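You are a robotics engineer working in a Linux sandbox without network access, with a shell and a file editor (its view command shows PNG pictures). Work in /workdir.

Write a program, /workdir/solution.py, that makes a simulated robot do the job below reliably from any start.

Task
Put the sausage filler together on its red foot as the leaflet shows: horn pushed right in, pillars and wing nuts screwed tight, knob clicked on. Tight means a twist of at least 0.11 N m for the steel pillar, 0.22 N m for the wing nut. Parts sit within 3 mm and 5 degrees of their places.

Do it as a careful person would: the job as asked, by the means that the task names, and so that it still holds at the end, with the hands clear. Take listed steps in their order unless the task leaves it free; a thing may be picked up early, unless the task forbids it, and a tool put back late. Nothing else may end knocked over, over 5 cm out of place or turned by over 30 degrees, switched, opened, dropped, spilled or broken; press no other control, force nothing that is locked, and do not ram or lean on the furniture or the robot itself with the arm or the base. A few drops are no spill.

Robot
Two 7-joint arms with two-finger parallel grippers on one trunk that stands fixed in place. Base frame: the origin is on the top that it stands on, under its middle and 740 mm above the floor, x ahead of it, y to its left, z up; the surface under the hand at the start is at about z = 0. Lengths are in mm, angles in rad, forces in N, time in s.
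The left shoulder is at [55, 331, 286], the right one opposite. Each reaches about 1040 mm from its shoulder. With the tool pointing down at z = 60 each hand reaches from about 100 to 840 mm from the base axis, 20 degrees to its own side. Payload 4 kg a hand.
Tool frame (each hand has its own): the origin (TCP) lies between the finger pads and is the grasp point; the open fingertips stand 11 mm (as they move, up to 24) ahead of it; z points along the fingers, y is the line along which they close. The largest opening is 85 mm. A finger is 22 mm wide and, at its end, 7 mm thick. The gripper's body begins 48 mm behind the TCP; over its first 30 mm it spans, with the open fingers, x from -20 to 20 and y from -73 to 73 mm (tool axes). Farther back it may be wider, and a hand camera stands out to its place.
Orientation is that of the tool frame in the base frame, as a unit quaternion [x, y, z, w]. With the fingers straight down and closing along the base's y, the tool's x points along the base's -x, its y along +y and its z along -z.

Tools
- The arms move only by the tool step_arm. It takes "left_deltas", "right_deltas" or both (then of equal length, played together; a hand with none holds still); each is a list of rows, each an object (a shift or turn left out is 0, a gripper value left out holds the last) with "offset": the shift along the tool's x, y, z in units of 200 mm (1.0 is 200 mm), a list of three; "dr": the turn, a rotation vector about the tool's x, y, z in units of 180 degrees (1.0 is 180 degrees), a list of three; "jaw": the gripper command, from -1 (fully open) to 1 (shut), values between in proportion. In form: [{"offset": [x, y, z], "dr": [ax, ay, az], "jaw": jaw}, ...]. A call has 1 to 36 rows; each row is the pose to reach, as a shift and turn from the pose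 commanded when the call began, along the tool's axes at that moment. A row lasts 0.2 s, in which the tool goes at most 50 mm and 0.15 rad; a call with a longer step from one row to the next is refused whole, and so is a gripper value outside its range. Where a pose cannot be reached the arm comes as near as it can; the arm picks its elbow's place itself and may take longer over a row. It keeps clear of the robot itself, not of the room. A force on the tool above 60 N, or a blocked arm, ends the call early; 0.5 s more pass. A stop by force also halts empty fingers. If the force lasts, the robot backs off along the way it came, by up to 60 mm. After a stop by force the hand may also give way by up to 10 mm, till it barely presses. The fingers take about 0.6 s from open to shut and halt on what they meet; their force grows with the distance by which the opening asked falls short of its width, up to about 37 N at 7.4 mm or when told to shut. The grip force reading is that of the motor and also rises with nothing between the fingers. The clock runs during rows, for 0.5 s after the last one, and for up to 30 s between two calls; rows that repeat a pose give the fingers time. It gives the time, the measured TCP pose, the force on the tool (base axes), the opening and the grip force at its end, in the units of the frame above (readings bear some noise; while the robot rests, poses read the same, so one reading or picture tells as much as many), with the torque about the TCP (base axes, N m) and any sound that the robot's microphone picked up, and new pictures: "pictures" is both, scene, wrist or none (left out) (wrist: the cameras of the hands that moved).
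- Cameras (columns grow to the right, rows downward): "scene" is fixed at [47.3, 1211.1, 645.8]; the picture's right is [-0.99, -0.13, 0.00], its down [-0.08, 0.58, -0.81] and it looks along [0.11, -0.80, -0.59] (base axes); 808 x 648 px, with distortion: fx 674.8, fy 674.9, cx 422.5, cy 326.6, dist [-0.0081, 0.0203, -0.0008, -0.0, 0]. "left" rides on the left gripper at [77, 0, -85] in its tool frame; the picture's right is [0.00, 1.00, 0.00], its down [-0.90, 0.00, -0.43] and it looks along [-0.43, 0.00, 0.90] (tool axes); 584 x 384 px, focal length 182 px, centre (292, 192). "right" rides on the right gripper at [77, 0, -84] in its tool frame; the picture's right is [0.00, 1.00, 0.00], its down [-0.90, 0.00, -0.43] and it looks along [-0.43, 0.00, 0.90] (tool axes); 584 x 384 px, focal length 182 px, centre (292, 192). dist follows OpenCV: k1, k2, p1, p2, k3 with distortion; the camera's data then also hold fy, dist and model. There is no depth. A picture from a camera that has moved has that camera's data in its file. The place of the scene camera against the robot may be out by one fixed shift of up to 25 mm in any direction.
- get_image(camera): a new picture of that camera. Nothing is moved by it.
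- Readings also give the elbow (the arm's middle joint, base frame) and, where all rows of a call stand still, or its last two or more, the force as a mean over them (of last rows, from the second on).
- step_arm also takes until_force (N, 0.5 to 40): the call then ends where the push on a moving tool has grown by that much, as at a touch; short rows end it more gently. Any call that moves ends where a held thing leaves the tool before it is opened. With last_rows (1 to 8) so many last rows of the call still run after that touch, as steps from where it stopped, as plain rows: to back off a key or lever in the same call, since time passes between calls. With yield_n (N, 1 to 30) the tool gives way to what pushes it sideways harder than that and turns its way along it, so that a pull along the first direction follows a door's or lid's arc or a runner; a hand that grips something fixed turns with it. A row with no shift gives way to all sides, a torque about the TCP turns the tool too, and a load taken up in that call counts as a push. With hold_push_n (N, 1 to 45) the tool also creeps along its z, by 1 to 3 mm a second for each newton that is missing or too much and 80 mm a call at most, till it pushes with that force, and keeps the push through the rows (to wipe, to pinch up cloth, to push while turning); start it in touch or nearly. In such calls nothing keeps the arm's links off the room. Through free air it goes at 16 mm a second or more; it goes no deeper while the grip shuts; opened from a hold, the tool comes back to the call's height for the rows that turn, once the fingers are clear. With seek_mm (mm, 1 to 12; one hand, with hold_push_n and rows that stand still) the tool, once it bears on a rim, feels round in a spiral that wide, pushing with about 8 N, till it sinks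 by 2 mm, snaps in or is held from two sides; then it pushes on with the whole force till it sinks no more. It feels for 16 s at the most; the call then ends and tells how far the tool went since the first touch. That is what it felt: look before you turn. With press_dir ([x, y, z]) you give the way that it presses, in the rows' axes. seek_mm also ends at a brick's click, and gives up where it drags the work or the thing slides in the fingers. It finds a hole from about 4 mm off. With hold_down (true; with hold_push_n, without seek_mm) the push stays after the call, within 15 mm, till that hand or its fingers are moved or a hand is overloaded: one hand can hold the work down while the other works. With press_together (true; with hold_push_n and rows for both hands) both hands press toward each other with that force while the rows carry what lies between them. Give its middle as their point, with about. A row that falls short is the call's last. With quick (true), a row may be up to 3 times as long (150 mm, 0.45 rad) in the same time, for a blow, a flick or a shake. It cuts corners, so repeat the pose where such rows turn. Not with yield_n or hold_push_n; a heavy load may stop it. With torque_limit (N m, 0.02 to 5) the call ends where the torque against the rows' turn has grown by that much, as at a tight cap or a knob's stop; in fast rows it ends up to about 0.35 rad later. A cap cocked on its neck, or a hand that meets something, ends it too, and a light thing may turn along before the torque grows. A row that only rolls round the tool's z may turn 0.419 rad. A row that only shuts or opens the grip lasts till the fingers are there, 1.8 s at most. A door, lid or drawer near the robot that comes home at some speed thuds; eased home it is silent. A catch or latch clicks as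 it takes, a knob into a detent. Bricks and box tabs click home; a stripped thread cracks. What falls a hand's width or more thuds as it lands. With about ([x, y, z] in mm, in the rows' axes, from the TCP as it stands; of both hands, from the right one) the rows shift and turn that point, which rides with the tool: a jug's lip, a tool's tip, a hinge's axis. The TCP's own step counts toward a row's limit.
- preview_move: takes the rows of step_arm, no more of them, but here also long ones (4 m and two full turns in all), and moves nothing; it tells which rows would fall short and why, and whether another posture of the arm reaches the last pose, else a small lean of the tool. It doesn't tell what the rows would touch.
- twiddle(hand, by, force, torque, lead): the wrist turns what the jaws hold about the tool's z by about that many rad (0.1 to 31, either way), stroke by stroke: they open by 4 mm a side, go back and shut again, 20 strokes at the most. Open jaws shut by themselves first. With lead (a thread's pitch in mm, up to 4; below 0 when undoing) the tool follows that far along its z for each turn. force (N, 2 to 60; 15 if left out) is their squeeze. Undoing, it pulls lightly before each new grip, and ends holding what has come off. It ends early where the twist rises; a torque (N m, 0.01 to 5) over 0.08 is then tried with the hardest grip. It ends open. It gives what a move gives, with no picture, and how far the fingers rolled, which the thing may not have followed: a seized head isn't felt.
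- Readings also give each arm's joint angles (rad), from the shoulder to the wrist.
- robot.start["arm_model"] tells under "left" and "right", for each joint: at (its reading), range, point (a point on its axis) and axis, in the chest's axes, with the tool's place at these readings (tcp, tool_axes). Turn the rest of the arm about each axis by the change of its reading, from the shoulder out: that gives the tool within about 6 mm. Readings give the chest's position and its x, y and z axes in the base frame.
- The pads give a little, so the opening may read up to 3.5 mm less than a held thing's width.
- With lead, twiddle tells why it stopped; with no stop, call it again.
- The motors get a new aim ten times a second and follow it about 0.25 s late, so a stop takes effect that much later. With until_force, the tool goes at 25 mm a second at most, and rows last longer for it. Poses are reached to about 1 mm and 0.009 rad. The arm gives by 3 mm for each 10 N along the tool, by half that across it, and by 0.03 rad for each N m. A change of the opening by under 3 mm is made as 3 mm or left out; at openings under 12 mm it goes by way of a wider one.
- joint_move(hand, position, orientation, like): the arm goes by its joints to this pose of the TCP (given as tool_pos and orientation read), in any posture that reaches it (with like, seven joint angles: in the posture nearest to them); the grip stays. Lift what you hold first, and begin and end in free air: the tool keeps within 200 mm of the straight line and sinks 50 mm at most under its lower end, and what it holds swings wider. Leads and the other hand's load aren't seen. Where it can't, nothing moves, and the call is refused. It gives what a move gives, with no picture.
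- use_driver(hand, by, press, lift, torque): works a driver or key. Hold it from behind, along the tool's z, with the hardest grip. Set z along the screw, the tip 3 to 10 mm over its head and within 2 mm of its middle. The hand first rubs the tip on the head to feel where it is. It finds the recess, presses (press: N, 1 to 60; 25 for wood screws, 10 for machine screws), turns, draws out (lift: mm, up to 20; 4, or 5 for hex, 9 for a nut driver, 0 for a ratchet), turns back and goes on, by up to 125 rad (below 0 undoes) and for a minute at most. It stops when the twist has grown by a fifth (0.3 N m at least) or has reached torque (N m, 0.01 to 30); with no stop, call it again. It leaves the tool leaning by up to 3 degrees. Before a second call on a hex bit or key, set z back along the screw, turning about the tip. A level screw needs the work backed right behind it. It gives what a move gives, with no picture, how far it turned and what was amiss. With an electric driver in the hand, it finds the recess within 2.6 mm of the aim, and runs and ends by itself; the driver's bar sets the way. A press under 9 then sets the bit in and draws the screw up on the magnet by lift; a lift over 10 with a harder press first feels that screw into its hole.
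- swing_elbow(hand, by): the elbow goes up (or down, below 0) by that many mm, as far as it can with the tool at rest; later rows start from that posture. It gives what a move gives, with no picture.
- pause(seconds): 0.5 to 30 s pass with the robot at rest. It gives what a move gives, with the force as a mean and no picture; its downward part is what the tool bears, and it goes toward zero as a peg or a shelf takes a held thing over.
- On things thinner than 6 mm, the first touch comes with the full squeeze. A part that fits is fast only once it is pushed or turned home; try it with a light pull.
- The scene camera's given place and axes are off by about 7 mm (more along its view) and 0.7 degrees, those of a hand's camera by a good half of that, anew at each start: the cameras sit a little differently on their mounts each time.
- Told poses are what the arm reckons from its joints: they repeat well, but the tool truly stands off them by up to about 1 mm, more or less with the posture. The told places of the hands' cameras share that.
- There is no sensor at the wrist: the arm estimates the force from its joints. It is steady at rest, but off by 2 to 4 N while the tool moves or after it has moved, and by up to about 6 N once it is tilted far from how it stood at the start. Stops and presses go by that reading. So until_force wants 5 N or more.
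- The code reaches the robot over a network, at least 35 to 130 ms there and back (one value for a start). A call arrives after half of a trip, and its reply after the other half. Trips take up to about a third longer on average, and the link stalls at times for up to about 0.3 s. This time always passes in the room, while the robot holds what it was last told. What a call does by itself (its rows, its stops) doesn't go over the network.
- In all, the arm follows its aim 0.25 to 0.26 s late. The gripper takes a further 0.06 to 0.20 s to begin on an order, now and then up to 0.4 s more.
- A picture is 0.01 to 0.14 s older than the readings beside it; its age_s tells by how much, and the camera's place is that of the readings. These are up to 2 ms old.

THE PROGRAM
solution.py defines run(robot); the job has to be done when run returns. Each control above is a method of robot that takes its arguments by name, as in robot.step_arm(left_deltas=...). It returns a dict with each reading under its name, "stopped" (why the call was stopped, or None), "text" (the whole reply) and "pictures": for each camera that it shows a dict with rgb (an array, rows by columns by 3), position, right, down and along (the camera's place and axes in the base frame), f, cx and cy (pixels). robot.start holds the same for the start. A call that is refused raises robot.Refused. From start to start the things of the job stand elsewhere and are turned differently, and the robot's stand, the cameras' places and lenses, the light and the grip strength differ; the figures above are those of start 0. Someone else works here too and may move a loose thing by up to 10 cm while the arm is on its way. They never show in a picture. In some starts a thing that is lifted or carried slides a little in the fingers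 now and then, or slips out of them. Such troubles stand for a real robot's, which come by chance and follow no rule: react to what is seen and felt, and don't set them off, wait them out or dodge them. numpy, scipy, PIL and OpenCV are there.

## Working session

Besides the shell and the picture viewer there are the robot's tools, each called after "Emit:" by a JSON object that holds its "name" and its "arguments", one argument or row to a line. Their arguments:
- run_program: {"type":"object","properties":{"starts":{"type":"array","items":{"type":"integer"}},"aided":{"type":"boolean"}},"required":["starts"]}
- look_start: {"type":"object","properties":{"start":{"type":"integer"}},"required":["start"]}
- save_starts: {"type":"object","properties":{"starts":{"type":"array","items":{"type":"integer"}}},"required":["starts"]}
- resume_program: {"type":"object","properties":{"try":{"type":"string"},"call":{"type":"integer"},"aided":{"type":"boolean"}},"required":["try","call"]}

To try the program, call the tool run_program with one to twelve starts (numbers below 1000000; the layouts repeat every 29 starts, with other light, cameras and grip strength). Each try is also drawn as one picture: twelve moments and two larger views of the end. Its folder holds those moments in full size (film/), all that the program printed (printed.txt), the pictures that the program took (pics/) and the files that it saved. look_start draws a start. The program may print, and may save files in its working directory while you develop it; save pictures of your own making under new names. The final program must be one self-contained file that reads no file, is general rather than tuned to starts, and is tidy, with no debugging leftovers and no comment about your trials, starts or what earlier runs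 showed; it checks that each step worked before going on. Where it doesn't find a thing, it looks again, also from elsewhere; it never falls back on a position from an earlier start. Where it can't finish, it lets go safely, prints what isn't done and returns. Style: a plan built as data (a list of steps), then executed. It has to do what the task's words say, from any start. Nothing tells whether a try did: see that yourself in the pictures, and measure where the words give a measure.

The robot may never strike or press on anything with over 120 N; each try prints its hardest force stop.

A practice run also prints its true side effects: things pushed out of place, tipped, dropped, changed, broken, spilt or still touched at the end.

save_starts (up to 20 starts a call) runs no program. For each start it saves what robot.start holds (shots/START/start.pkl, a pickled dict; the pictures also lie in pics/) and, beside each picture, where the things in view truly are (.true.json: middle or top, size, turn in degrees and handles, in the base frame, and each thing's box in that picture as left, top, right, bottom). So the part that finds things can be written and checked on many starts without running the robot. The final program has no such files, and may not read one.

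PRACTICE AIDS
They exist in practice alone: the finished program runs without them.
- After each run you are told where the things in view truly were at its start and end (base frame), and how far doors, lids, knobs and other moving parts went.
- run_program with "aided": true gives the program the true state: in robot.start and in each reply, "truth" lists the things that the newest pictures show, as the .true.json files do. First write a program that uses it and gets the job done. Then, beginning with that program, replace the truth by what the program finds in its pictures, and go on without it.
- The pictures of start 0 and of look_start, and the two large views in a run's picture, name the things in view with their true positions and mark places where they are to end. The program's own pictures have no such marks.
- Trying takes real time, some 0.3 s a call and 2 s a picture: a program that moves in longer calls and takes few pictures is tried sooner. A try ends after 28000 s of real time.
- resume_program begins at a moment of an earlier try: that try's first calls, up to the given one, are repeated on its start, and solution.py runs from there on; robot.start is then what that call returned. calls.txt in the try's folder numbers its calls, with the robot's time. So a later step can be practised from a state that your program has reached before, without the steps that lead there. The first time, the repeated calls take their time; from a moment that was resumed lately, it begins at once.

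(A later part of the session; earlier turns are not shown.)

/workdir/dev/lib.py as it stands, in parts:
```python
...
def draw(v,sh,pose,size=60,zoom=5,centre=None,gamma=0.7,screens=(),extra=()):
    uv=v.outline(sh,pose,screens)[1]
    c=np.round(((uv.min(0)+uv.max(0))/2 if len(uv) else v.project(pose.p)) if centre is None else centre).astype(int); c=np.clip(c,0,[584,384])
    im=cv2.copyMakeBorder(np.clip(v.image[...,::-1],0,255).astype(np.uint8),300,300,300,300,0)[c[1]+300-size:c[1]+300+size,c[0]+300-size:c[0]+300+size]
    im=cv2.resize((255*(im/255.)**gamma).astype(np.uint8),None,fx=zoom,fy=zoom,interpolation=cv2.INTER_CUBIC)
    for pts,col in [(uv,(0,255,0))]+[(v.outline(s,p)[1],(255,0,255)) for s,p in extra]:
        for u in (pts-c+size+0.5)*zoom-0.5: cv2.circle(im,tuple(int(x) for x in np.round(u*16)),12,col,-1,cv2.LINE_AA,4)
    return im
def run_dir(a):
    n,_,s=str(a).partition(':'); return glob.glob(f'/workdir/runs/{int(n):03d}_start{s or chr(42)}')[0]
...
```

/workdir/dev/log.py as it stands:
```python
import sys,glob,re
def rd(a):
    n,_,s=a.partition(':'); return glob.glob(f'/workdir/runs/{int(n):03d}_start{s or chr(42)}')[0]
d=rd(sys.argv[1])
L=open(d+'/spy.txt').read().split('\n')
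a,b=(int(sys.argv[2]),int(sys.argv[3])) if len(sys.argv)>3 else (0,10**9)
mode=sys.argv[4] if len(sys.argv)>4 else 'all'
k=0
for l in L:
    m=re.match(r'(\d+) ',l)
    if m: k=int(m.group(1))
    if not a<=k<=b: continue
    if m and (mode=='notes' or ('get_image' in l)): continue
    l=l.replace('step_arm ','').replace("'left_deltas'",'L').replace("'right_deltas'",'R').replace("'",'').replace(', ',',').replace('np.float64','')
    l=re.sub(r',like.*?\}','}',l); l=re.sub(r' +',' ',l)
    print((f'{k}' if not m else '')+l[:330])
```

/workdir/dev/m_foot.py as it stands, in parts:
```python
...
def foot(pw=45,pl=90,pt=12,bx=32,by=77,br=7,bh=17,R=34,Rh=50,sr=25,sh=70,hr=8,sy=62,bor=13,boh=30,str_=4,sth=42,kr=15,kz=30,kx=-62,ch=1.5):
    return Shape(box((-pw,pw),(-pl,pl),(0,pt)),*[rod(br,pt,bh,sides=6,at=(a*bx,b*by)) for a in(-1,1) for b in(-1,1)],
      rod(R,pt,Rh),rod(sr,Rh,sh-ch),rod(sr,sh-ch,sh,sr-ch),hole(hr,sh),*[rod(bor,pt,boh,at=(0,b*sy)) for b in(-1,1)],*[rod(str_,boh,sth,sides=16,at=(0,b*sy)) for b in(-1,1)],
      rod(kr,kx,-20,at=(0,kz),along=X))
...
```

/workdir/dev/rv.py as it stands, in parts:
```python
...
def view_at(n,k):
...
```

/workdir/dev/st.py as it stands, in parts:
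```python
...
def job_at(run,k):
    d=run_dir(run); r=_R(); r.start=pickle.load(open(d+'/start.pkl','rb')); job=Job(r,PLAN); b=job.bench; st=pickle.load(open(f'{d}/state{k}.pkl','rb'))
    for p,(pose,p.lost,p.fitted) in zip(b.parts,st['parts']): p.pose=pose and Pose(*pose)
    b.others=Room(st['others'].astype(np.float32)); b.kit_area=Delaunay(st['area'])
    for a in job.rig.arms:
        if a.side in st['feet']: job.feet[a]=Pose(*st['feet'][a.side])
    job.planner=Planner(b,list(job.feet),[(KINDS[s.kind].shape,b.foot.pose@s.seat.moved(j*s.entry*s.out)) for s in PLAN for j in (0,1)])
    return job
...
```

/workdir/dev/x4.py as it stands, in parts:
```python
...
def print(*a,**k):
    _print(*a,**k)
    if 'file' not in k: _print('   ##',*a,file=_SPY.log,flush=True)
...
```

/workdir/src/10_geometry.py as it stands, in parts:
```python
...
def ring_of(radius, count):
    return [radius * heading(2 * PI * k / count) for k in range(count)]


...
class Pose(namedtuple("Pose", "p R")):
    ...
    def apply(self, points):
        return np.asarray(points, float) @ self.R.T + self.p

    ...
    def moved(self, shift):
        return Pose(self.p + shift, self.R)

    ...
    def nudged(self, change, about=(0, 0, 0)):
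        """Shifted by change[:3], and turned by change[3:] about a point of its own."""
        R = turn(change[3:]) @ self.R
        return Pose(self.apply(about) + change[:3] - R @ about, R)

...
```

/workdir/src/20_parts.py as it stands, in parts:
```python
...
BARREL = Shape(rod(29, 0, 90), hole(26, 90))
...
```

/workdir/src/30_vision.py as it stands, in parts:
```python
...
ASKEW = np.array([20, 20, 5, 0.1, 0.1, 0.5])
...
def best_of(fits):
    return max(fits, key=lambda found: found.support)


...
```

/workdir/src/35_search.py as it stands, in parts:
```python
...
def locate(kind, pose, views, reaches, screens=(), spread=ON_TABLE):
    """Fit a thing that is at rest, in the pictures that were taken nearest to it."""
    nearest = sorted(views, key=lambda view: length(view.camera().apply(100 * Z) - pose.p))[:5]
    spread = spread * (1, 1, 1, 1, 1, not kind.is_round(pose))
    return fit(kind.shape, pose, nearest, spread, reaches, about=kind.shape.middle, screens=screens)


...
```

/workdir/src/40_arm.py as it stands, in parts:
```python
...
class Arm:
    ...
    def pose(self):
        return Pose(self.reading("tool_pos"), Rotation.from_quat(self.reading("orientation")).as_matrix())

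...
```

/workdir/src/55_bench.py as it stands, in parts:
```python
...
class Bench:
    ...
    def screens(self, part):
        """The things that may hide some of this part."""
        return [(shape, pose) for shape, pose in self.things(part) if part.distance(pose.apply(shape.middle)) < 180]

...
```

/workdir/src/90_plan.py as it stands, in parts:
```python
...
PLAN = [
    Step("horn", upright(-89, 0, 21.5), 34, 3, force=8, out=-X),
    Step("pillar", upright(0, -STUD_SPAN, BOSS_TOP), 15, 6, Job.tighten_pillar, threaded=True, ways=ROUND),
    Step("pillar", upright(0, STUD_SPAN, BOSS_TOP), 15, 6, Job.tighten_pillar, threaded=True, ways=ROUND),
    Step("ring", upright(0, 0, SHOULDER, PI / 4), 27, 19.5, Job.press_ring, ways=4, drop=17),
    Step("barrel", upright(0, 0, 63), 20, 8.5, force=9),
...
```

```bash
cd /workdir; cat src/30_vision.py src/35_search.py src/50_room.py; cat dev/t1.py; cat dev/go.sh; cat dev/x5.py
```

```text
# ------------------------------------------------------------------ pictures

LENS_SPREAD = np.array([3, 3, 3, 0.006, 0.006, 0.006])
ON_TABLE = np.array([20, 20, 0, 0, 0, 0.5])
ASKEW = np.array([20, 20, 5, 0.1, 0.1, 0.5])
ON_SEAT = np.array([1.5, 1.5, 3, 0.03, 0.03, 0.3])

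Fit = namedtuple("Fit", "pose support")


class Lens:
    """Where a hand's camera sits: its told mount, and the error of that mount."""

    def __init__(self):
        self.error = np.zeros(6)
        self.sightings = []
        self.mount = self.offset = None

    def note(self, tool, camera):
        """Learn the mount, and the steady offset between told camera places and told tool places."""
        self.sightings.append((tool, camera))
        terms = np.vstack([np.c_[tool.R, np.eye(3)] for tool, _ in self.sightings] + [0.2 * np.eye(6)[3:]])
        gaps = np.concatenate([camera.p - tool.p for tool, camera in self.sightings] + [np.zeros(3)])
        place, self.offset = np.split(np.linalg.lstsq(terms, gaps, rcond=None)[0], 2)
        axes = Rotation.from_matrix([tool.R.T @ camera.R for tool, camera in self.sightings])
        self.mount = Pose(place, axes.mean().as_matrix())


class View:
    """One picture of a hand's camera."""

    def __init__(self, picture, lens, tool, opening):
        axes = np.c_[picture["right"], picture["down"], picture["along"]]
        self.told = Pose(np.array(picture["position"], float), Rotation.from_matrix(axes).as_matrix())
        self.focal = picture["f"]
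        self.centre = np.array([picture["cx"], picture["cy"]]) - 0.5
        self.image = cv2.GaussianBlur(picture["rgb"].astype(np.float32), (0, 0), 0.6)
        self.lens, self.opening = lens, opening
        lens.note(tool, self.told)

    @property
    def tool(self):
        return self.told.moved(-self.lens.offset) @ self.lens.mount.inverse()

    def camera(self, change=0):
        error = self.lens.error + change
        return self.told.moved(-self.lens.offset) @ Pose(error[:3], turn(error[3:]))

    def project(self, points, change=0):
        local = self.camera(change).inverse().apply(points)
        return self.centre + self.focal * local[..., :2] / np.maximum(local[..., 2:], 1)

    def sample(self, image, pixels, how=cv2.INTER_LINEAR):
        """The image's values at rows or grids of pixels; 0 outside it."""
        grid = np.atleast_3d(pixels.T).T.astype(np.float32)
        values = cv2.remap(image, grid, None, how)
        return values if pixels.ndim == 3 else values[0]

    @cached_property
    def fingers(self):
        return Shape(*[box(*np.add(ranges, (-1.2, 1.2))) for ranges in hand_boxes(self.opening)[:11]])

    @cached_property
    def clear(self):
        """1 where the picture shows the room, 0 on the hand and along the border."""
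        mask = np.pad(np.ones(np.subtract(self.image.shape[:2], 2), np.float32), 1)
        for solid in self.fingers.solids:
            paint(mask, self.project(self.tool.apply(np.maximum(solid.corners, (-99, -99, -92)))), 0)
        return mask

    @cached_property
    def tints(self):
        """Lightness, redness and yellowness as logarithms, so that the light only adds to them."""
        return np.log(self.image + 8) @ np.float32([[1 / 6, 1 / 6, 1 / 6], [1, -1, 0], [0, 1, -1]]).T

    def from_level(self, z):
        """The homography from the level plane at this height into the picture."""
        camera = self.camera()
        return np.c_[self.focal * X, self.focal * Y, [*self.centre, 1]] @ camera.R.T @ np.c_[X, Y, z * Z - camera.p]

    def shows(self, points):
        """Which points lie in the picture, and not behind the fingers."""
        pixels = self.project(points)
        inside = np.all((pixels > 3) & (pixels < np.array(self.image.shape[1::-1]) - 4), axis=1)
        to_tool = self.tool.inverse()
        return inside & ~self.fingers.hides(to_tool.apply(points), to_tool.apply(self.camera().p))

    def outline(self, shape, pose, screens=()):
        """The shape's edge points that show here, with their pixels and normals in the picture."""
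        eye = self.camera().p
        points, directions = shape.outline(pose.inverse().apply(eye))
        shown = self.shows(pose.apply(points))
        for screen, where in screens:
            shown &= ~screen.hides((where.inverse() @ pose).apply(points), where.inverse().apply(eye))
        points, directions = points[shown], directions[shown]
        pixels = self.project(pose.apply(points))
        along = self.project(pose.apply(points + 0.1 * directions)) - pixels
        return points, pixels, along[:, ::-1] * (1, -1) / (length(along)[:, None] + 1e-9)

    def edges_near(self, pixels, normals, reach):
        """For each pixel, how far along its normal the best edge lies, and how clear it is (0 to 1)."""
        if not len(pixels):
            return np.zeros(0), np.zeros(0)
        steps = np.arange(-reach - 1, reach + 1.01, 0.5)
        profile = self.sample(self.image, pixels[:, None] + steps[:, None] * normals[:, None], cv2.INTER_CUBIC)
        slope = length(profile[:, 2:] - profile[:, :-2])
        before, here, after, steps = slope[:, :-2], slope[:, 1:-1], slope[:, 2:], steps[2:-2]
        merit = here * (here >= before) * (here >= after) * np.exp(-0.5 * (steps / reach) ** 2)
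        best = np.arange(len(pixels)), merit.argmax(1)
        bend = np.minimum(before[best] - 2 * here[best] + after[best], -1e-6)
        offsets = steps[best[1]] + np.clip(0.25 * (before[best] - after[best]) / bend, -0.5, 0.5)
        contrast = (merit[best] > 0) * here[best] / (profile.mean((1, 2)) + 20)
        return offsets, contrast ** 2 / (contrast ** 2 + 0.15 ** 2)


def best_of(fits):
    return max(fits, key=lambda found: found.support)


def support(shape, pose, views, screens=()):
    """The share of the shape's outline that lies on edges in the pictures."""
    found = [view.edges_near(*view.outline(shape, pose, screens)[1:], 2) for view in views]
    offsets, clearness = np.hstack(found)
    return (clearness * np.exp(-0.5 * (offsets / 0.7) ** 2)).sum() / (len(offsets) + 10)


def fit(shape, pose, views, spread, reaches=(6, 4, 2.5, 1.5, 1.5), axes=np.eye(3), about=(0, 0, 0),
        screens=(), lens=None):
    """Lay the shape's outline on the edges in the pictures.

    spread tells how far the pose may be off, along and about the given axes. With a lens, that
    camera's place on the hand is corrected too. Screens are (shape, pose) of things in the way.
    """
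    spread = np.r_[spread, LENS_SPREAD * (lens is not None)]
    free = np.flatnonzero(spread)
    drift = np.r_[np.zeros(6), lens.error if lens else np.zeros(6)]

    def changed(change):
        return pose.nudged(np.r_[axes @ change[:3], axes @ change[3:6]], np.asarray(about, float))

    def misses(change):
        where = changed(change)
        return np.concatenate([((view.project(where.apply(points), change[6:]) - aims) * normals).sum(1)
                               for view, points, aims, normals, _ in matches])

    for reach in reaches:
        matches = []
        for view in views:
            points, pixels, normals = view.outline(shape, pose, screens)
            offsets, clearness = view.edges_near(pixels, normals, reach)
            matches.append((view, points, pixels + offsets[:, None] * normals, normals, clearness))
        clearness = np.concatenate([match[-1] for match in matches])
        miss = misses(np.zeros(12))
        slopes = np.array([(misses(1e-3 * spread * unit) - miss) / 1e-3 for unit in np.eye(12)[free]]).T
        step = np.zeros(len(free))
        for scale in reach * np.array([1, 0.5, 0.3, 0.3]):
            weighted = slopes.T * clearness / (1 + ((miss + slopes @ step) / scale) ** 2)
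            step = -np.linalg.solve(weighted @ slopes + np.eye(len(free)),
                                    weighted @ miss + drift[free] / spread[free])
        change = np.zeros(12)
        change[free] = step * spread[free]
        pose, drift = changed(change), drift + change
        if lens:
            lens.error = drift[6:]
    return Fit(pose, support(shape, pose, views, screens))
# ------------------------------------------------------------------ finding things

PIXEL, RIM = 2.0, 80.0
TALLEST = 290.0
SHADE = np.array([-0.75, 0.3, 0.1])

Sighting = namedtuple("Sighting", "rating part")


def locate(kind, pose, views, reaches, screens=(), spread=ON_TABLE):
    """Fit a thing that is at rest, in the pictures that were taken nearest to it."""
    nearest = sorted(views, key=lambda view: length(view.camera().apply(100 * Z) - pose.p))[:5]
    spread = spread * (1, 1, 1, 1, 1, not kind.is_round(pose))
    return fit(kind.shape, pose, nearest, spread, reaches, about=kind.shape.middle, screens=screens)


def sketch(kind, pose):
    """The thing's tints as seen from straight above, with shade round it and in its deep holes."""
    half = int(length(pose.apply(kind.shape.corners)[:, :2]).max() / PIXEL) + 11
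    image = np.zeros((4 * (2 * half + 1), 4 * (2 * half + 1), 3), np.float32)
    pieces = [(solid, 4 * (pose.apply(solid.corners)[:, :2] / PIXEL + half) + 1.5) for solid in kind.shape.solids]
    for _, pixels in pieces:
        paint(image, pixels, 0.7 * SHADE)
    image = cv2.GaussianBlur(image, (0, 0), 12)
    for solid, pixels in pieces:
        deep = np.ptp(solid.corners[:, 0]) < 3 * solid.corners[:, 2].max()
        paint(image, pixels, kind.tint if solid.opaque else deep * np.maximum(kind.tint + SHADE, -0.6))
    image = cv2.resize(image, None, fx=0.25, fy=0.25, interpolation=cv2.INTER_AREA)
    return np.dstack([cv2.GaussianBlur(image[..., 0], (0, 0), 0.7), cv2.GaussianBlur(image[..., 1:], (0, 0), 1.5)])


class Overview:
    """The table within a reach (along x and y) of a point as seen from above, merged from several pictures."""

    def __init__(self, views, centre, reach, screens=()):
        self.views = views
        self.pieces = [pose.apply(solid.corners) for shape, pose in screens for solid in shape.solids]
        self.xs, self.ys = np.meshgrid(*[c + np.arange(-r - RIM, r + RIM, PIXEL) for c, r in zip(centre, reach)])

    def picture(self, level):
        """The tints, sharp at this height; where the screens hide that from all sides, the table's tint."""
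        xs, ys = self.xs, self.ys
        to_table = np.c_[PIXEL * X, PIXEL * Y, [xs[0, 0], ys[0, 0], 1]]
        table = np.median([view.tints[20:200:9, 200:380:9] for view in self.views], axis=(0, 1, 2))
        total, weights = 1e-6 * table, 1e-6
        for view in self.views:
            (x, y, z), clear = view.camera().p, view.clear.copy()
            for corners in self.pieces:
                if corners[:, 2].max() > level + 10 and view.camera().inverse().apply(corners)[:, 2].min() > 10:
                    paint(clear, view.project(corners), 0)
            tints, clear = [warp(image, view.from_level(level) @ to_table, xs.shape[::-1]) for image in (view.tints, clear)]
            steepness = 1 / (1 + np.float32(((xs - x) ** 2 + (ys - y) ** 2) / (z - level) ** 2))
            weight = (clear * steepness ** 6)[..., None]
            total, weights = total + weight * tints, weights + weight
        return total / weights

    @staticmethod
    def likeness(picture, stencil):
        """For each pixel, how well the tints round it agree with the stencil."""
        window = grow(np.float32(length(stencil) > 0.3 * length(stencil).max()), 7)
        window /= window.sum()
        stencil = stencil - np.tensordot(window, stencil)
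        strength = np.sqrt((window * length(stencil) ** 2).sum())
        variance = cv2.filter2D((picture ** 2).sum(2), -1, window) - (cv2.filter2D(picture, -1, window) ** 2).sum(2)
        agreement = sum(cv2.filter2D(picture[..., k], -1, window * stencil[..., k] / strength) for k in range(3))
        return agreement / np.sqrt(np.maximum(variance, 0) + (0.4 * strength) ** 2)

    def sightings(self, kind, rests, count=10):
        """The places where the colours speak most for such a thing."""
        rim = round(RIM / PIXEL)
        within = np.pad(np.ones(np.subtract(self.xs.shape, 2 * rim), bool), rim)
        for rest in rests:
            lying = kind.resting(rest)
            period = 2 * PI / len(kind.alike(lying))
            step = period if kind.is_round(lying) else min(0.3, 9 / length(lying.apply(kind.shape.corners)[:, :2]).max())
            poses = [upright(0, 0, 0, yaw) @ lying for yaw in np.arange(0, period, step)]
            picture = self.picture(rest.level)
            scores = np.array([self.likeness(picture, sketch(kind, pose)) for pose in poses], np.float32)
            best = scores.max(0)
            peaks = zip(*np.nonzero((best == grow(best, 3)) & (best > 0.1) & within))
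            for peak in sorted(peaks, key=lambda peak: -best[peak])[:count]:
                pose = poses[scores[:, *peak].argmax()].moved([self.xs[peak], self.ys[peak], 0])
                yield Sighting(best[peak], Part(kind, pose))


def relief(view, neighbours):
    """Points of the room that this picture and its neighbours agree on."""
    def detail(of):
        fine = (of.tints - cv2.GaussianBlur(of.tints, (0, 0), 2.5)) * np.float32([2, 0.7, 0.7])
        return fine * (1 - grow(1 - of.clear, 4))[..., None]

    def mean(image):
        return cv2.blur(cv2.transform(image, np.ones((1, 3), np.float32)), (7, 7))[::2, ::2]

    left, width, height = 60, 464, 288
    from_crop = np.c_[X, Y, [left, 0, 1]]
    own, others = detail(view)[:height, left:left + width], [detail(other) for other in neighbours]
    eye, energy = view.camera().p, mean(own ** 2) + 0.002
    parallax = view.focal * max(length(other.camera().p - eye) for other in neighbours)
    levels = eye[2] - parallax / np.arange(parallax / (eye[2] + 25), parallax / max(eye[2] - TALLEST, 110))
    scores = []
    for z in levels:
        to_level = np.linalg.inv(view.from_level(z)) @ from_crop
        warped = [warp(image, other.from_level(z) @ to_level, (width, height)) for image, other in zip(others, neighbours)]
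        scores.append(np.min([2 * mean(own * image) / (energy + mean(image ** 2)) for image in warped], axis=0))
    scores, numbers = np.array(scores), np.arange(len(levels))
    best, level = scores.max(0), scores.argmax(0)
    rival = np.where(np.abs(numbers[:, None, None] - level) > 3, scores, 0).max(0)
    rows, columns = np.nonzero((best > 0.7) & (rival < best - 0.2) & (level > 0) & (level < numbers[-1]))
    below, at, above = [scores[level[rows, columns] + k, rows, columns] for k in (-1, 0, 1)]
    z = np.interp(level[rows, columns] + 0.5 * (below - above) / (below - 2 * at + above - 1e-9), numbers, levels)
    rays = np.c_[(2 * np.c_[columns + left / 2, rows] - view.centre) / view.focal, np.ones(len(z))] @ view.camera().R.T
    return eye + rays * ((z - eye[2]) / rays[:, 2])[:, None]
# ------------------------------------------------------------------ the room

CELL = 2.0
MAP_CORNER, MAP_SIZE = np.array([-300.0, -1300.0]), (650, 1300)
BARE = -100.0


class Room:
    """How high things stand over the table, cell by cell."""

    def __init__(self, heights=None):
        self.heights = heights = np.full(MAP_SIZE, BARE, np.float32) if heights is None else heights
        self.grown = cache(lambda margin: grow(heights, margin / CELL))

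    @staticmethod
    def cells(points):
        return tuple(np.clip(((points[..., :2] - MAP_CORNER) / CELL + 0.5).astype(int), 0, np.subtract(MAP_SIZE, 1)).T)

    def with_points(self, clouds):
        """With those points that stand clearly above the table and that another cloud bears out."""
        clouds, heights = [cloud[cloud[:, 2] > 14] for cloud in clouds], self.heights.copy()
        everything = KDTree(np.vstack(clouds))
        for cloud in clouds:
            near_all, near_own = [tree.query_ball_point(cloud, 8, return_length=True) for tree in (everything, KDTree(cloud))]
            sure = cloud[(near_all >= 8) & (near_all - near_own >= 3)]
            np.maximum.at(heights, self.cells(sure), sure[:, 2])
        return Room(grow(heights, 1))

    def with_things(self, things):
        pieces = [pose.apply(solid.corners) for shape, pose in things for solid in shape.solids]
        layer = Room().heights
        for corners in sorted(pieces, key=lambda corners: corners[:, 2].max()):
            paint(layer, (corners[:, 1::-1] - MAP_CORNER[::-1]) / CELL, corners[:, 2].max())
        return Room(np.maximum(self.heights, layer))

    def without(self, things, margin):
        """Without what was seen of these things."""
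        theirs = Room().with_things(things).grown(margin)
        return Room(np.where(self.heights < theirs + 40, np.float32(BARE), self.heights))

    def overlap(self, points, margin):
        """How far the points would have to rise to pass over all that stands within the margin."""
        return (self.grown(margin)[self.cells(points)] - points[:, 2]).max()
from rv import *
from st import job_at
job=job_at('067:150',4); b=job.bench
ks=[int(f[-8:-4]) for f in sorted(glob.glob(run_dir('067:150')+'/r04[01]*.pkl'))][:6]; print(ks)
V=[view_at('067:150',k)[0] for k in ks if 403<k<=417]
part=[p for p in b.parts if p.kind.name=='barrel'][0]; seat=b.foot.pose@PLAN[4].seat; part.pose=seat
out=[]
for name,spread,reach in (('seat',ON_SEAT,(3,2,1.5)),('askew',ASKEW,(4,3,2,1.5)),('askew6',ASKEW,(8,6,4,3,2,1.5))):
  for h in range(0,16,5):
    f=locate(part.kind,seat.moved(h*Z),V,reach,b.screens(part),spread); print(name,h,round(f.support,2),f.pose.apply(BARREL.middle),np.degrees(np.arccos(f.pose.R[2,2])).round()); out.append(f)
f=best_of(out)
cv2.imwrite('out/a.png',np.hstack([draw(v,BARREL,f.pose,70,2) for v in V]))
#!/bin/bash
# [DROPS=0,1] go.sh            -> harness build; go.sh RUN STEP -> resume build, prints the call number
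cd /workdir
echo "DROPS=[$DROPS]; DROP_U=${U:-None}" > dev/out/resume.py
if [ -n "$1" ]; then d=$(ls -d /workdir/runs/${1/:/_start}*); echo "RESUME=('$d',$2)" >> dev/out/resume.py; basename $d; grep "STEP $2 " $d/spy.txt; fi
python3 dev/build.py dev/spy.py dev/x4.py dev/out/resume.py dev/x5.py

# ---- dev only: let go of parts in mid-air, to practise finding them again ----
_rng=np.random.default_rng(); _dropped=set(); _cur=[None]
_do5=Job.do
def _d5(self,step):
    _cur[0]=[i for i,s in enumerate(PLAN) if s is step][0]
    try: _do5(self,step)
    except Trouble as e:
        if not DROPS: raise
        print('FAILED',e); _nofit.append(1); self.withdraw()
Job.do=_d5
_nofit=[]
_cy=Job.carry_out
def _cy5(self,step):
    if _nofit and _cur[0] in _dropped:
        self.find(step.kind); m=self.planner.next_move(step)
        if m.fits: note('NOFIT ok',vs_truth(step.kind,m.part.pose)); m.part.fitted=True; return True
    return _cy(self,step)
Job.carry_out=_cy5
if DROPS: PLAN[7:9]=[s._replace(secure=None) for s in PLAN[7:9]]
_co=Hands.carry_over
def _c5(self,pose):
    k=_cur[0]
    if k in DROPS and k not in _dropped:
        _dropped.add(k); arm=self.arm; u=_rng.random() if DROP_U is None else DROP_U
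        first,second=Airway(arm,self.bulk(),arm.pose,pose@self.cargo.held.inverse()).lowest(self.bench,self.cargo.part)
        rows=lambda P:[r for a,b in pairwise([arm.pose,*P]) if not np.allclose(a.p,b.p) for r in line(a,b,35)] or [arm.pose]
        if u>0.85:
            _co(self,pose); R=[arm.pose]*2; j=1
        elif u<0.35:
            R=rows(first); j=_rng.integers(len(R))+1
        else:
            arm.follow(first); self.fly(second[0],OVER_TABLE); R=rows(second); j=_rng.integers(len(R))+1
        if j>30: arm.play(R[:j-30]); R=R[j-30:]; j=30
        poses,after=R[:j],(R[j:]+[R[-1]]*3)[:3]
        key=f'{arm.side}_deltas'; pinch=self.cargo.grip.pinch
        note('DROP',self.cargo.part.kind.name,(poses[-1]@self.cargo.held).p)
        self.rig.call('step_arm',**{key:arm.rows(poses)[key]+arm.rows(after,pinch.width+12)[key]})
        arm.grip(pinch.squeeze); raise Trouble('test drop')
    _co(self,pose)
Hands.carry_over=_c5
_lr=Job.look_round
def _l5(self,point,*a):
    _lr(self,point,*a)
    for t in _SPY.truth or []:
        n=NAME.get(t['name'])
        if n and n==PLAN[_cur[0]].kind: note('truth',t)
Job.look_round=_l5
```

```bash
cd /workdir/dev; cat > t1.py <<'E'
from rv import *
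from st import job_at
import time
job=job_at('067:150',4); b=job.bench
ks=[int(f[-8:-4]) for f in sorted(glob.glob(run_dir('067:150')+'/r04[01]*.pkl'))][:6]; print(ks)
V=[view_at('067:150',k)[0] for k in ks if 403<k<=417]
part=[p for p in b.parts if p.kind.name=='barrel'][0]; seat=b.foot.pose@PLAN[4].seat; part.pose=seat
out=[]
t=time.time()
for h in (4,9):
  for tl in (0.1,0.2):
    for w in ring_of(tl,8):
      g=seat.moved(h*Z).nudged(np.r_[0,0,0,w],np.zeros(3))
      f=locate(part.kind,g,V,(4,3,2,1.5),b.screens(part),ASKEW); print(h,tl,w.round(2),round(f.support,2),f.pose.apply(BARREL.middle).round(1),np.degrees(np.arccos(f.pose.R[2,2])).round()); out.append(f)
print(time.time()-t)
f=best_of(out)
cv2.imwrite('out/a.png',np.hstack([draw(v,BARREL,f.pose,70,2) for v in V]))
E
python3 t1.py; python3 log.py 067:150 404 420 notes | cut -c1-260
```

```text
[410, 412, 414, 417]
4 0.1 [0.1 0.  0. ] 0.23 [ 311.9 -232.6  111.3] 7.0
4 0.1 [0.07 0.07 0.  ] 0.42 [ 316.3 -233.   107.2] 9.0
4 0.1 [0.  0.1 0. ] 0.33 [ 315.5 -231.3  110.4] 8.0
4 0.1 [-0.07  0.07  0.  ] 0.23 [ 313.6 -227.9  114. ] 6.0
4 0.1 [-0.1  0.   0. ] 0.21 [ 309.9 -225.8  114. ] 4.0
4 0.1 [-0.07 -0.07  0.  ] 0.22 [ 307.7 -225.9  113.1] 4.0
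4 0.1 [-0.  -0.1  0. ] 0.24 [ 306.3 -229.5  111.9] 5.0
4 0.1 [ 0.07 -0.07  0.  ] 0.2 [ 307.6 -231.9  111.4] 6.0
4 0.2 [0.2 0.  0. ] 0.23 [ 311.3 -238.4  107.2] 12.0
4 0.2 [0.14 0.14 0.  ] 0.57 [ 317.5 -233.3  106.4] 12.0
4 0.2 [0.  0.2 0. ] 0.47 [ 317.9 -231.9  107. ] 12.0
4 0.2 [-0.14  0.14  0.  ] 0.2 [ 315.7 -224.2  111.8] 11.0
4 0.2 [-0.2  0.   0. ] 0.2 [ 310.4 -221.5  110.7] 10.0
4 0.2 [-0.14 -0.14  0.  ] 0.23 [ 304.8 -223.2  111.7] 10.0
4 0.2 [-0.  -0.2  0. ] 0.23 [ 302.2 -228.3  111.5] 11.0
4 0.2 [ 0.14 -0.14  0.  ] 0.23 [ 305.5 -236.1  109.2] 11.0
9 0.1 [0.1 0.  0. ] 0.23 [ 312.1 -231.8  115.2] 7.0
9 0.1 [0.07 0.07 0.  ] 0.32 [ 315.4 -232.   112.1] 9.0
9 0.1 [0.  0.1 0. ] 0.3 [ 315.5 -231.2  114. ] 8.0
9 0.1 [-0.07  0.07  0.  ] 0.23 [ 313.9 -228.7  117.1] 6.0
9 0.1 [-0.1  0.   0. ] 0.22 [ 310.7 -226.2  119. ] 3.0
9 0.1 [-0.07 -0.07  0.  ] 0.2 [ 307.7 -226.   118.1] 4.0
9 0.1 [-0.  -0.1  0. ] 0.21 [ 305.9 -229.3  118. ] 5.0
9 0.1 [ 0.07 -0.07  0.  ] 0.21 [ 307.6 -231.3  115.8] 6.0
9 0.2 [0.2 0.  0. ] 0.2 [ 311.4 -239.2  114.2] 10.0
9 0.2 [0.14 0.14 0.  ] 0.38 [ 317.3 -234.1  108.5] 12.0
9 0.2 [0.  0.2 0. ] 0.31 [ 319.  -231.4  112.5] 11.0
9 0.2 [-0.14  0.14  0.  ] 0.2 [ 315.4 -224.6  114.5] 11.0
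9 0.2 [-0.2  0.   0. ] 0.19 [ 310.1 -220.6  116.5] 10.0
9 0.2 [-0.14 -0.14  0.  ] 0.21 [ 304.4 -223.1  116.4] 10.0
9 0.2 [-0.  -0.2  0. ] 0.23 [ 301.5 -228.3  117.8] 10.0
9 0.2 [ 0.14 -0.14  0.  ] 0.19 [ 305.2 -236.8  116.1] 10.0
4.549803018569946
404 ## barrel: test drop
404 # > recover 
404 # > let_go 
405 # > look_round 
405 # > circle 
417 # fit barrel n=4 sup=0.25 moved [ 0.05 -0.38 -1.15] err [-6.02 4.75 1.85] yaw 60.8/67.0 tilt 0.5/11 z0 [55.0,156.0]
417 # fit barrel n=4 sup=0.23 moved [ 0.12 -0.18 0. ] err [-5.95 4.95 8. ] yaw 60.8/67.0 tilt 1.4/11 z0 [55.0,156.0]
417 # fit barrel n=4 sup=0.23 moved [0.05 0.26 0.36] err [-6.01 5.39 13.36] yaw 60.8/67.0 tilt 1.3/11 z0 [55.0,156.0]
417 # fit barrel n=4 sup=0.20 moved [ 0.02 -0.14 -0.45] err [-6.05 4.99 17.55] yaw 60.8/67.0 tilt 0.6/11 z0 [55.0,156.0]
417 # sightings barrel [(0.05,0.39,101,-321,32),(0.04,0.59,189,-428,42),(0.04,0.43,503,-23,29),(0.02,0.58,86,-316,29)]
417 # search barrel LOST
417 # truth {name: steel barrel,centre: [317.0,-234.0,105.0],size: [58.0,58.0,90.0],yaw: 67.0,tilt: 11,foot_top_z: [55.0,156.0]}
```

```bash
cd /workdir; cat src/10_geometry.py; cat dev/x4.py; cat dev/st.py
```

```text
# ------------------------------------------------------------------ geometry

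def wrap(angle, period=2 * PI):
    return (angle + period / 2) % period - period / 2


def turn(vector):
    return Rotation.from_rotvec(vector).as_matrix()


def turn_of(matrix):
    return Rotation.from_matrix(matrix).as_rotvec()


def heading(yaw):
    return np.array([np.cos(yaw), np.sin(yaw), 0.0])


def ring_of(radius, count):
    return [radius * heading(2 * PI * k / count) for k in range(count)]


def bearing(vector):
    return np.arctan2(vector[1], vector[0])


def length(vector):
    return np.linalg.norm(vector, axis=-1)


class Pose(namedtuple("Pose", "p R")):
    """A place p and axes R (as columns)."""

    def __matmul__(self, other):
        return Pose(self.apply(other.p), self.R @ other.R)

    def apply(self, points):
        return np.asarray(points, float) @ self.R.T + self.p

    def inverse(self):
        return Pose(-self.p @ self.R, self.R.T)

    def moved(self, shift):
        return Pose(self.p + shift, self.R)

    def at_height(self, z):
        return self.moved((z - self.p[2]) * Z)

    def nudged(self, change, about=(0, 0, 0)):
        """Shifted by change[:3], and turned by change[3:] about a point of its own."""
        R = turn(change[3:]) @ self.R
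        return Pose(self.apply(about) + change[:3] - R @ about, R)

    @property
    def stands(self):
        """Whether its z is more or less plumb."""
        return abs(self.R[2, 2]) > 0.8

    @property
    def yaw(self):
        return np.arctan2(-self.R[0, 1], self.R[1, 1])


def spun(pose, count):
    """The pose in so many positions round its own z."""
    return [pose @ upright(0, 0, 0, 2 * PI * k / count) for k in range(count)]


def upright(x, y, z=0.0, yaw=0.0):
    return Pose(np.array([x, y, z], float), turn(yaw * Z))


def pointing_down(yaw, tilt=0.0):
    """Tool axes whose camera faces along yaw; a tilt swings the fingers to the camera's side."""
    return turn(yaw * Z) @ np.diag([-1.0, 1.0, -1.0]) @ turn(tilt * Y)


class Solid:
    """A convex piece between two polygons, with sample points along its edges."""

    def __init__(self, lower, upper, outlined=True, opaque=True):
        self.corners = np.vstack([lower, upper])
        self.planes = np.unique(ConvexHull(self.corners).equations.round(5), axis=0)
        self.outlined, self.opaque = outlined, opaque

    def edges(self, spacing):
        """Rows of point, direction and the normals of the two faces that meet there."""
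        lower, upper = np.split(self.corners, 2)
        pairs = [(lower, np.roll(lower, 1, 0)), (upper, np.roll(upper, 1, 0)), (lower, upper)]
        for starts, ends in pairs if self.opaque else pairs[1:2]:
            for a, b in zip(starts, ends):
                touching = np.abs(self.planes @ np.append((a + b) / 2, 1)) < 0.01
                faces = self.planes[touching, :3]
                other = faces[np.argmin(faces @ faces[0])]
                normals = (faces[0], other) if self.opaque else (self.top, self.top)
                count = max(1, round(length(b - a) / spacing))
                for t in (np.arange(count) + 0.5) / count:
                    yield np.r_[a + t * (b - a), (b - a) / length(b - a), *normals]

    @property
    def top(self):
        lower, upper = np.split(self.corners, 2)
        axis = upper.mean(0) - lower.mean(0)
        return axis / length(axis)

    def hides(self, points, eye):
        """Which of the points lie behind or inside this piece, as seen from the eye."""
        depth = points @ self.planes[:, :3].T + self.planes[:, 3] + 0.4
        slope = (eye - points) @ self.planes[:, :3].T
        share = -depth / np.where(np.abs(slope) < 1e-9, 1e-9, slope)
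        enters = np.where(slope < 0, share, 0).max(1)
        leaves = np.where(slope >= 0, share, 1).min(1)
        return enters < leaves


def rod(radius, start, end, end_radius=None, sides=32, at=(0, 0), along=Z, **options):
    """A cylinder, cone or prism; along=X lays it down, and at is then (y, z)."""
    angles = 2 * PI * np.arange(sides) / sides
    ring = np.c_[np.cos(angles), np.sin(angles)]
    order = [0, 1, 2] if along is Z else [2, 0, 1]
    ends = [(radius, start), (end_radius or radius, end)]
    return Solid(*[np.c_[r * ring + at, np.full(sides, h)][:, order] for r, h in ends], **options)


def hole(radius, height, **options):
    return rod(radius, height - 1, height, opaque=False, **options)


def box(xs, ys, zs, **options):
    outline = [(xs[0], ys[0]), (xs[1], ys[0]), (xs[1], ys[1]), (xs[0], ys[1])]
    return Solid(*[np.array([(x, y, z) for x, y in outline], float) for z in zs], **options)


class Shape:
    """A thing made of convex pieces; of a smooth one only the contour shows."""

    def __init__(self, *solids, spacing=2.5, smooth=False):
        self.solids, self.spacing, self.smooth = solids, spacing, smooth

    @cached_property
    def edges(self):
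        return np.array([row for solid in self.solids if solid.outlined
                         for row in solid.edges(self.spacing)])

    @cached_property
    def corners(self):
        return np.vstack([solid.corners for solid in self.solids])

    @cached_property
    def middle(self):
        return (self.corners.min(0) + self.corners.max(0)) / 2

    def holds(self, point, margin):
        return any((solid.planes @ np.append(point, 1)).max() < margin for solid in self.solids)

    def hides(self, points, eye):
        return np.any([solid.hides(points, eye) for solid in self.solids if solid.opaque], axis=0)

    def outline(self, eye):
        """Points and directions of the edges that show from the eye, in the shape's own axes."""
        points, directions, first, second = np.split(self.edges, 4, axis=1)
        facing = [((eye - points) * normal).sum(1) > 0 for normal in (first, second)]
        cosine = (first * second).sum(1)
        sharp = (cosine < 0.8) | (cosine > 0.9999)
        shows = (facing[0] ^ facing[1]) | (sharp & facing[0])
        beyond = self.smooth * (points[shows] - eye)
        shows[shows] = ~self.hides(points[shows] + beyond, eye)
        return points[shows], directions[shows]


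def paint(image, pixels, value):
    """Fill the convex hull of the pixels."""
    cv2.fillConvexPoly(image, cv2.convexHull(pixels.round().astype(np.int32)), np.atleast_1d(value).astype(float).tolist())


def warp(image, homography, size):
    return cv2.warpPerspective(image, homography, size, flags=cv2.INTER_LINEAR | cv2.WARP_INVERSE_MAP)


def grow(image, radius):
    size = 2 * round(radius) + 1
    return cv2.dilate(image, cv2.getStructuringElement(cv2.MORPH_ELLIPSE, (size, size)))

NAME={'red foot':'foot','pillar block':'block','white filling horn':'horn','steel pillar':'pillar','orange seal ring':'ring','steel barrel':'barrel','white piston':'piston','red crossbar':'crossbar','wing nut':'nut','rubber buffer':'buffer','wooden push knob':'knob'}
def note(*a): print('   #',*a,file=_SPY.log,flush=True)
def vs_truth(name,pose):
    sh=KINDS[name].shape; m=pose.apply(sh.middle)
    T=[t for t in _SPY.truth or [] if NAME.get(t['name'])==name]
    if not T: return 'no truth'
    t=min(T,key=lambda t:length(m-t['centre']))
    return f"err {m-t['centre']} yaw {np.degrees(pose.yaw):.1f}/{t['yaw']} tilt {np.degrees(np.arccos(min(1,pose.R[2,2]))):.1f}/{t.get('tilt')} z0 {t.get('foot_top_z')}"
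_fit=fit; _quiet=[0]
def fit(shape,pose,views,*a,**k):
    f=_fit(shape,pose,views,*a,**k)
    if not _quiet[0]:
        name=[n for n,kd in KINDS.items() if kd.shape is shape][0]
        note('fit',name,f'n={len(views)} sup={f.support:.2f} moved',f.pose.apply(shape.middle)-pose.apply(shape.middle),vs_truth(name,f.pose))
    return f
def _wrap(cls,name,before=None,after=None):
    g=getattr(cls,name)
    def h(self,*a,**k):
        note('>',name,before(self,*a,**k) if before else '')
        r=g(self,*a,**k)
        if after: note('<',name,after(self,r,*a))
        return r
    setattr(cls,name,h)
_ex=Bench.examine; _S=[]
def _e(self,sg,*a):
    r=_ex(self,sg,*a); _S.append((r.part.kind.name,round(float(r.rating),2),round(float(sg.rating),2),*r.part.middle.round().astype(int).tolist())); return r
Bench.examine=_e
_search=Bench.search
def _s(self,ov,parts,**k):
    lost=[p for p in parts if p.lost]; _quiet[0]=1; _search(self,ov,parts,**k); _quiet[0]=0
    for n in {s[0] for s in _S}: note('sightings',n,sorted([s[1:] for s in _S if s[0]==n])[::-1][:4])
    _S.clear()
    for p in lost: note('search',p.kind.name,'LOST' if p.lost else (p.middle.round(),vs_truth(p.kind.name,p.pose)))
Bench.search=_s
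_conf=Bench.confirm
def _c(self,part,views,*a):
    before=part.middle; _quiet[0]=1; s=_conf(self,part,views,*a); _quiet[0]=0
    note('confirm',part.kind.name,f'n={len(views)}',f'LOST {s:.2f}' if part.lost else f'sup={s:.2f} moved {part.middle-before}',vs_truth(part.kind.name,part.pose))
    return s
Bench.confirm=_c
_wrap(Hands,'take',lambda s,m:f'{m.part.kind.name} {m.arm.side} tilt {np.degrees(m.grip.tilt):.0f} fits {m.fits} {m.start.p}->{m.end.p}')
for _n in ('carry_over','set_down','let_go','circle','see_cargo'): _wrap(Hands,_n)
for _n in ('insert','recover','look_round','shows_in_place'): _wrap(Job,_n)
_wrap(Job,'catch_thread',after=lambda s,r:r)
_feel=Arm.feel
def _f(self,goal,force,pace=2.0):
    r=_feel(self,goal,force,pace); c=_JOB.cargo
    note('feel',r,'short',self.pose.p-goal.p,(self.pose@c.held).p if c else ''); return r
Arm.feel=_f
_init=Job.__init__
def _i(self,*a):
    global _JOB
    _JOB=self; _init(self,*a)
Job.__init__=_i
def _state():
    b=_JOB.bench
    return dict(parts=[(p.pose and tuple(p.pose),p.lost,p.fitted) for p in b.parts],others=b.others.heights,first=[(p.kind.name,tuple(p.pose)) for p in b.first_places],area=b.kit_area.points,
        lens=[(a.lens.error,[(tuple(t),tuple(c)) for t,c in a.lens.sightings]) for a in _JOB.rig.arms],feet={a.side:tuple(p) for a,p in _JOB.feet.items()},arm=_JOB.arm.side)
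_do=Job.do; _k=[0]
def _d(self,step):
    k=[i for i,s in enumerate(PLAN) if s is step][0]
    st=_state(); st['others']=st['others'].astype(np.float16); _pk.dump(st,open(f'state{k}.pkl','wb')); note('=========== STEP',k,step.kind,'at spy call',_SPY.n)
    _do(self,step)
Job.do=_d
_print=print
def print(*a,**k):
    _print(*a,**k)
    if 'file' not in k: _print('   ##',*a,file=_SPY.log,flush=True)
_run=run
def _survey_files(d):
    import glob; return sorted(glob.glob(d+'/r0*.pkl'))[:32]
def run(robot):
    global _SPY
    _SPY=Spy(robot)
    if RESUME:
        d,k=RESUME; st=_pk.load(open(f'{d}/state{k}.pkl','rb')) if isinstance(d,str) else d
        _SPY.start.setdefault('arm_model',_pk.load(open(f'{d}/start.pkl','rb'))['arm_model'])
        def gb(job):
            b=job.bench
            for p,(pose,p.lost,p.fitted) in zip(b.parts,st['parts']): p.pose=pose and Pose(*pose)
            b.others=Room(st['others'].astype(np.float32)); b.kit_area=Delaunay(st['area'])
            for a,(e,s) in zip(job.rig.arms,st['lens']):
                a.lens.error=e
                for t,c in s: a.lens.note(Pose(*t),Pose(*c))
                if a.side in st['feet']: job.feet[a]=Pose(*st['feet'][a.side])
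                if a.side==st['arm']: job.arm=a
            b.first_places=[Part(KINDS[n],Pose(*p)) for n,p in st['first']]
            for f in _survey_files(d):
                side,pic=list(_pk.load(open(f,'rb'))['pictures'].items())[0]; ln=job.rig.arms[side=='right'].lens
                cam=Pose(np.array(pic['position'],float),Rotation.from_matrix(np.c_[pic['right'],pic['down'],pic['along']]).as_matrix())
                b.survey.append(View(pic,ln,cam.moved(-ln.offset)@ln.mount.inverse(),85))
            job.planner=Planner(b,list(job.feet),[(KINDS[s.kind].shape,b.foot.pose@s.seat.moved(j*s.entry*s.out)) for s in PLAN for j in (0,1)])
            do=job.do; job.do=lambda step: None if [i for i,s in enumerate(PLAN) if s is step][0]<k else do(step)
        Job.get_bearings=gb
    _run(_SPY)
RESUME=None
from lib import *
import time
class _R:
    Refused=KeyError
def job_at(run,k):
    d=run_dir(run); r=_R(); r.start=pickle.load(open(d+'/start.pkl','rb')); job=Job(r,PLAN); b=job.bench; st=pickle.load(open(f'{d}/state{k}.pkl','rb'))
    for p,(pose,p.lost,p.fitted) in zip(b.parts,st['parts']): p.pose=pose and Pose(*pose)
    b.others=Room(st['others'].astype(np.float32)); b.kit_area=Delaunay(st['area'])
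    for a in job.rig.arms:
        if a.side in st['feet']: job.feet[a]=Pose(*st['feet'][a.side])
    job.planner=Planner(b,list(job.feet),[(KINDS[s.kind].shape,b.foot.pose@s.seat.moved(j*s.entry*s.out)) for s in PLAN for j in (0,1)])
    return job
def mapimg(job,xs=(-50,620),half=450,z=1):
    R=job.bench.room(extra=job.bench.posts).heights; y=int(job.bench.foot.pose.p[1]); ys=(y-half,y+half)
    h=R[int((xs[0]+300)/2):int((xs[1]+300)/2),int((ys[0]+1300)/2):int((ys[1]+1300)/2)][::-1,::-1]
    im=cv2.applyColorMap(np.clip(h*1.2+20,0,255).astype(np.uint8),cv2.COLORMAP_JET); im[h<0]=40
    for x in range(0,750,100): cv2.putText(im,str(x),(0,int((xs[1]-x)/2)),0,0.35,(255,255,255))
    for y in range(-900,1000,100): cv2.putText(im,str(y),(int((ys[1]-y)/2)-8,12),0,0.35,(255,255,255))
    return im
def why(job,part):
    pl=job.planner; room=job.bench.room(part,extra=job.bench.posts); rows=[]
    for arm,g in product(pl.arms,grips(part.kind,pl.play)):
        for pose in part.kind.alike(part.pose):
            t=pose@g.tool
            if is_feasible(t):
                pts=t.apply(reach_points(g))
                if pts[:,2].min()>1: rows.append((arm.side[0],part.kind.pinches.index(g.pinch),round(np.degrees(g.tilt)),round(arm.slack(t),2),round(room.overlap(pts,2)),round(pl.effort(arm,g,pose,room),1)))
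    return rows
```

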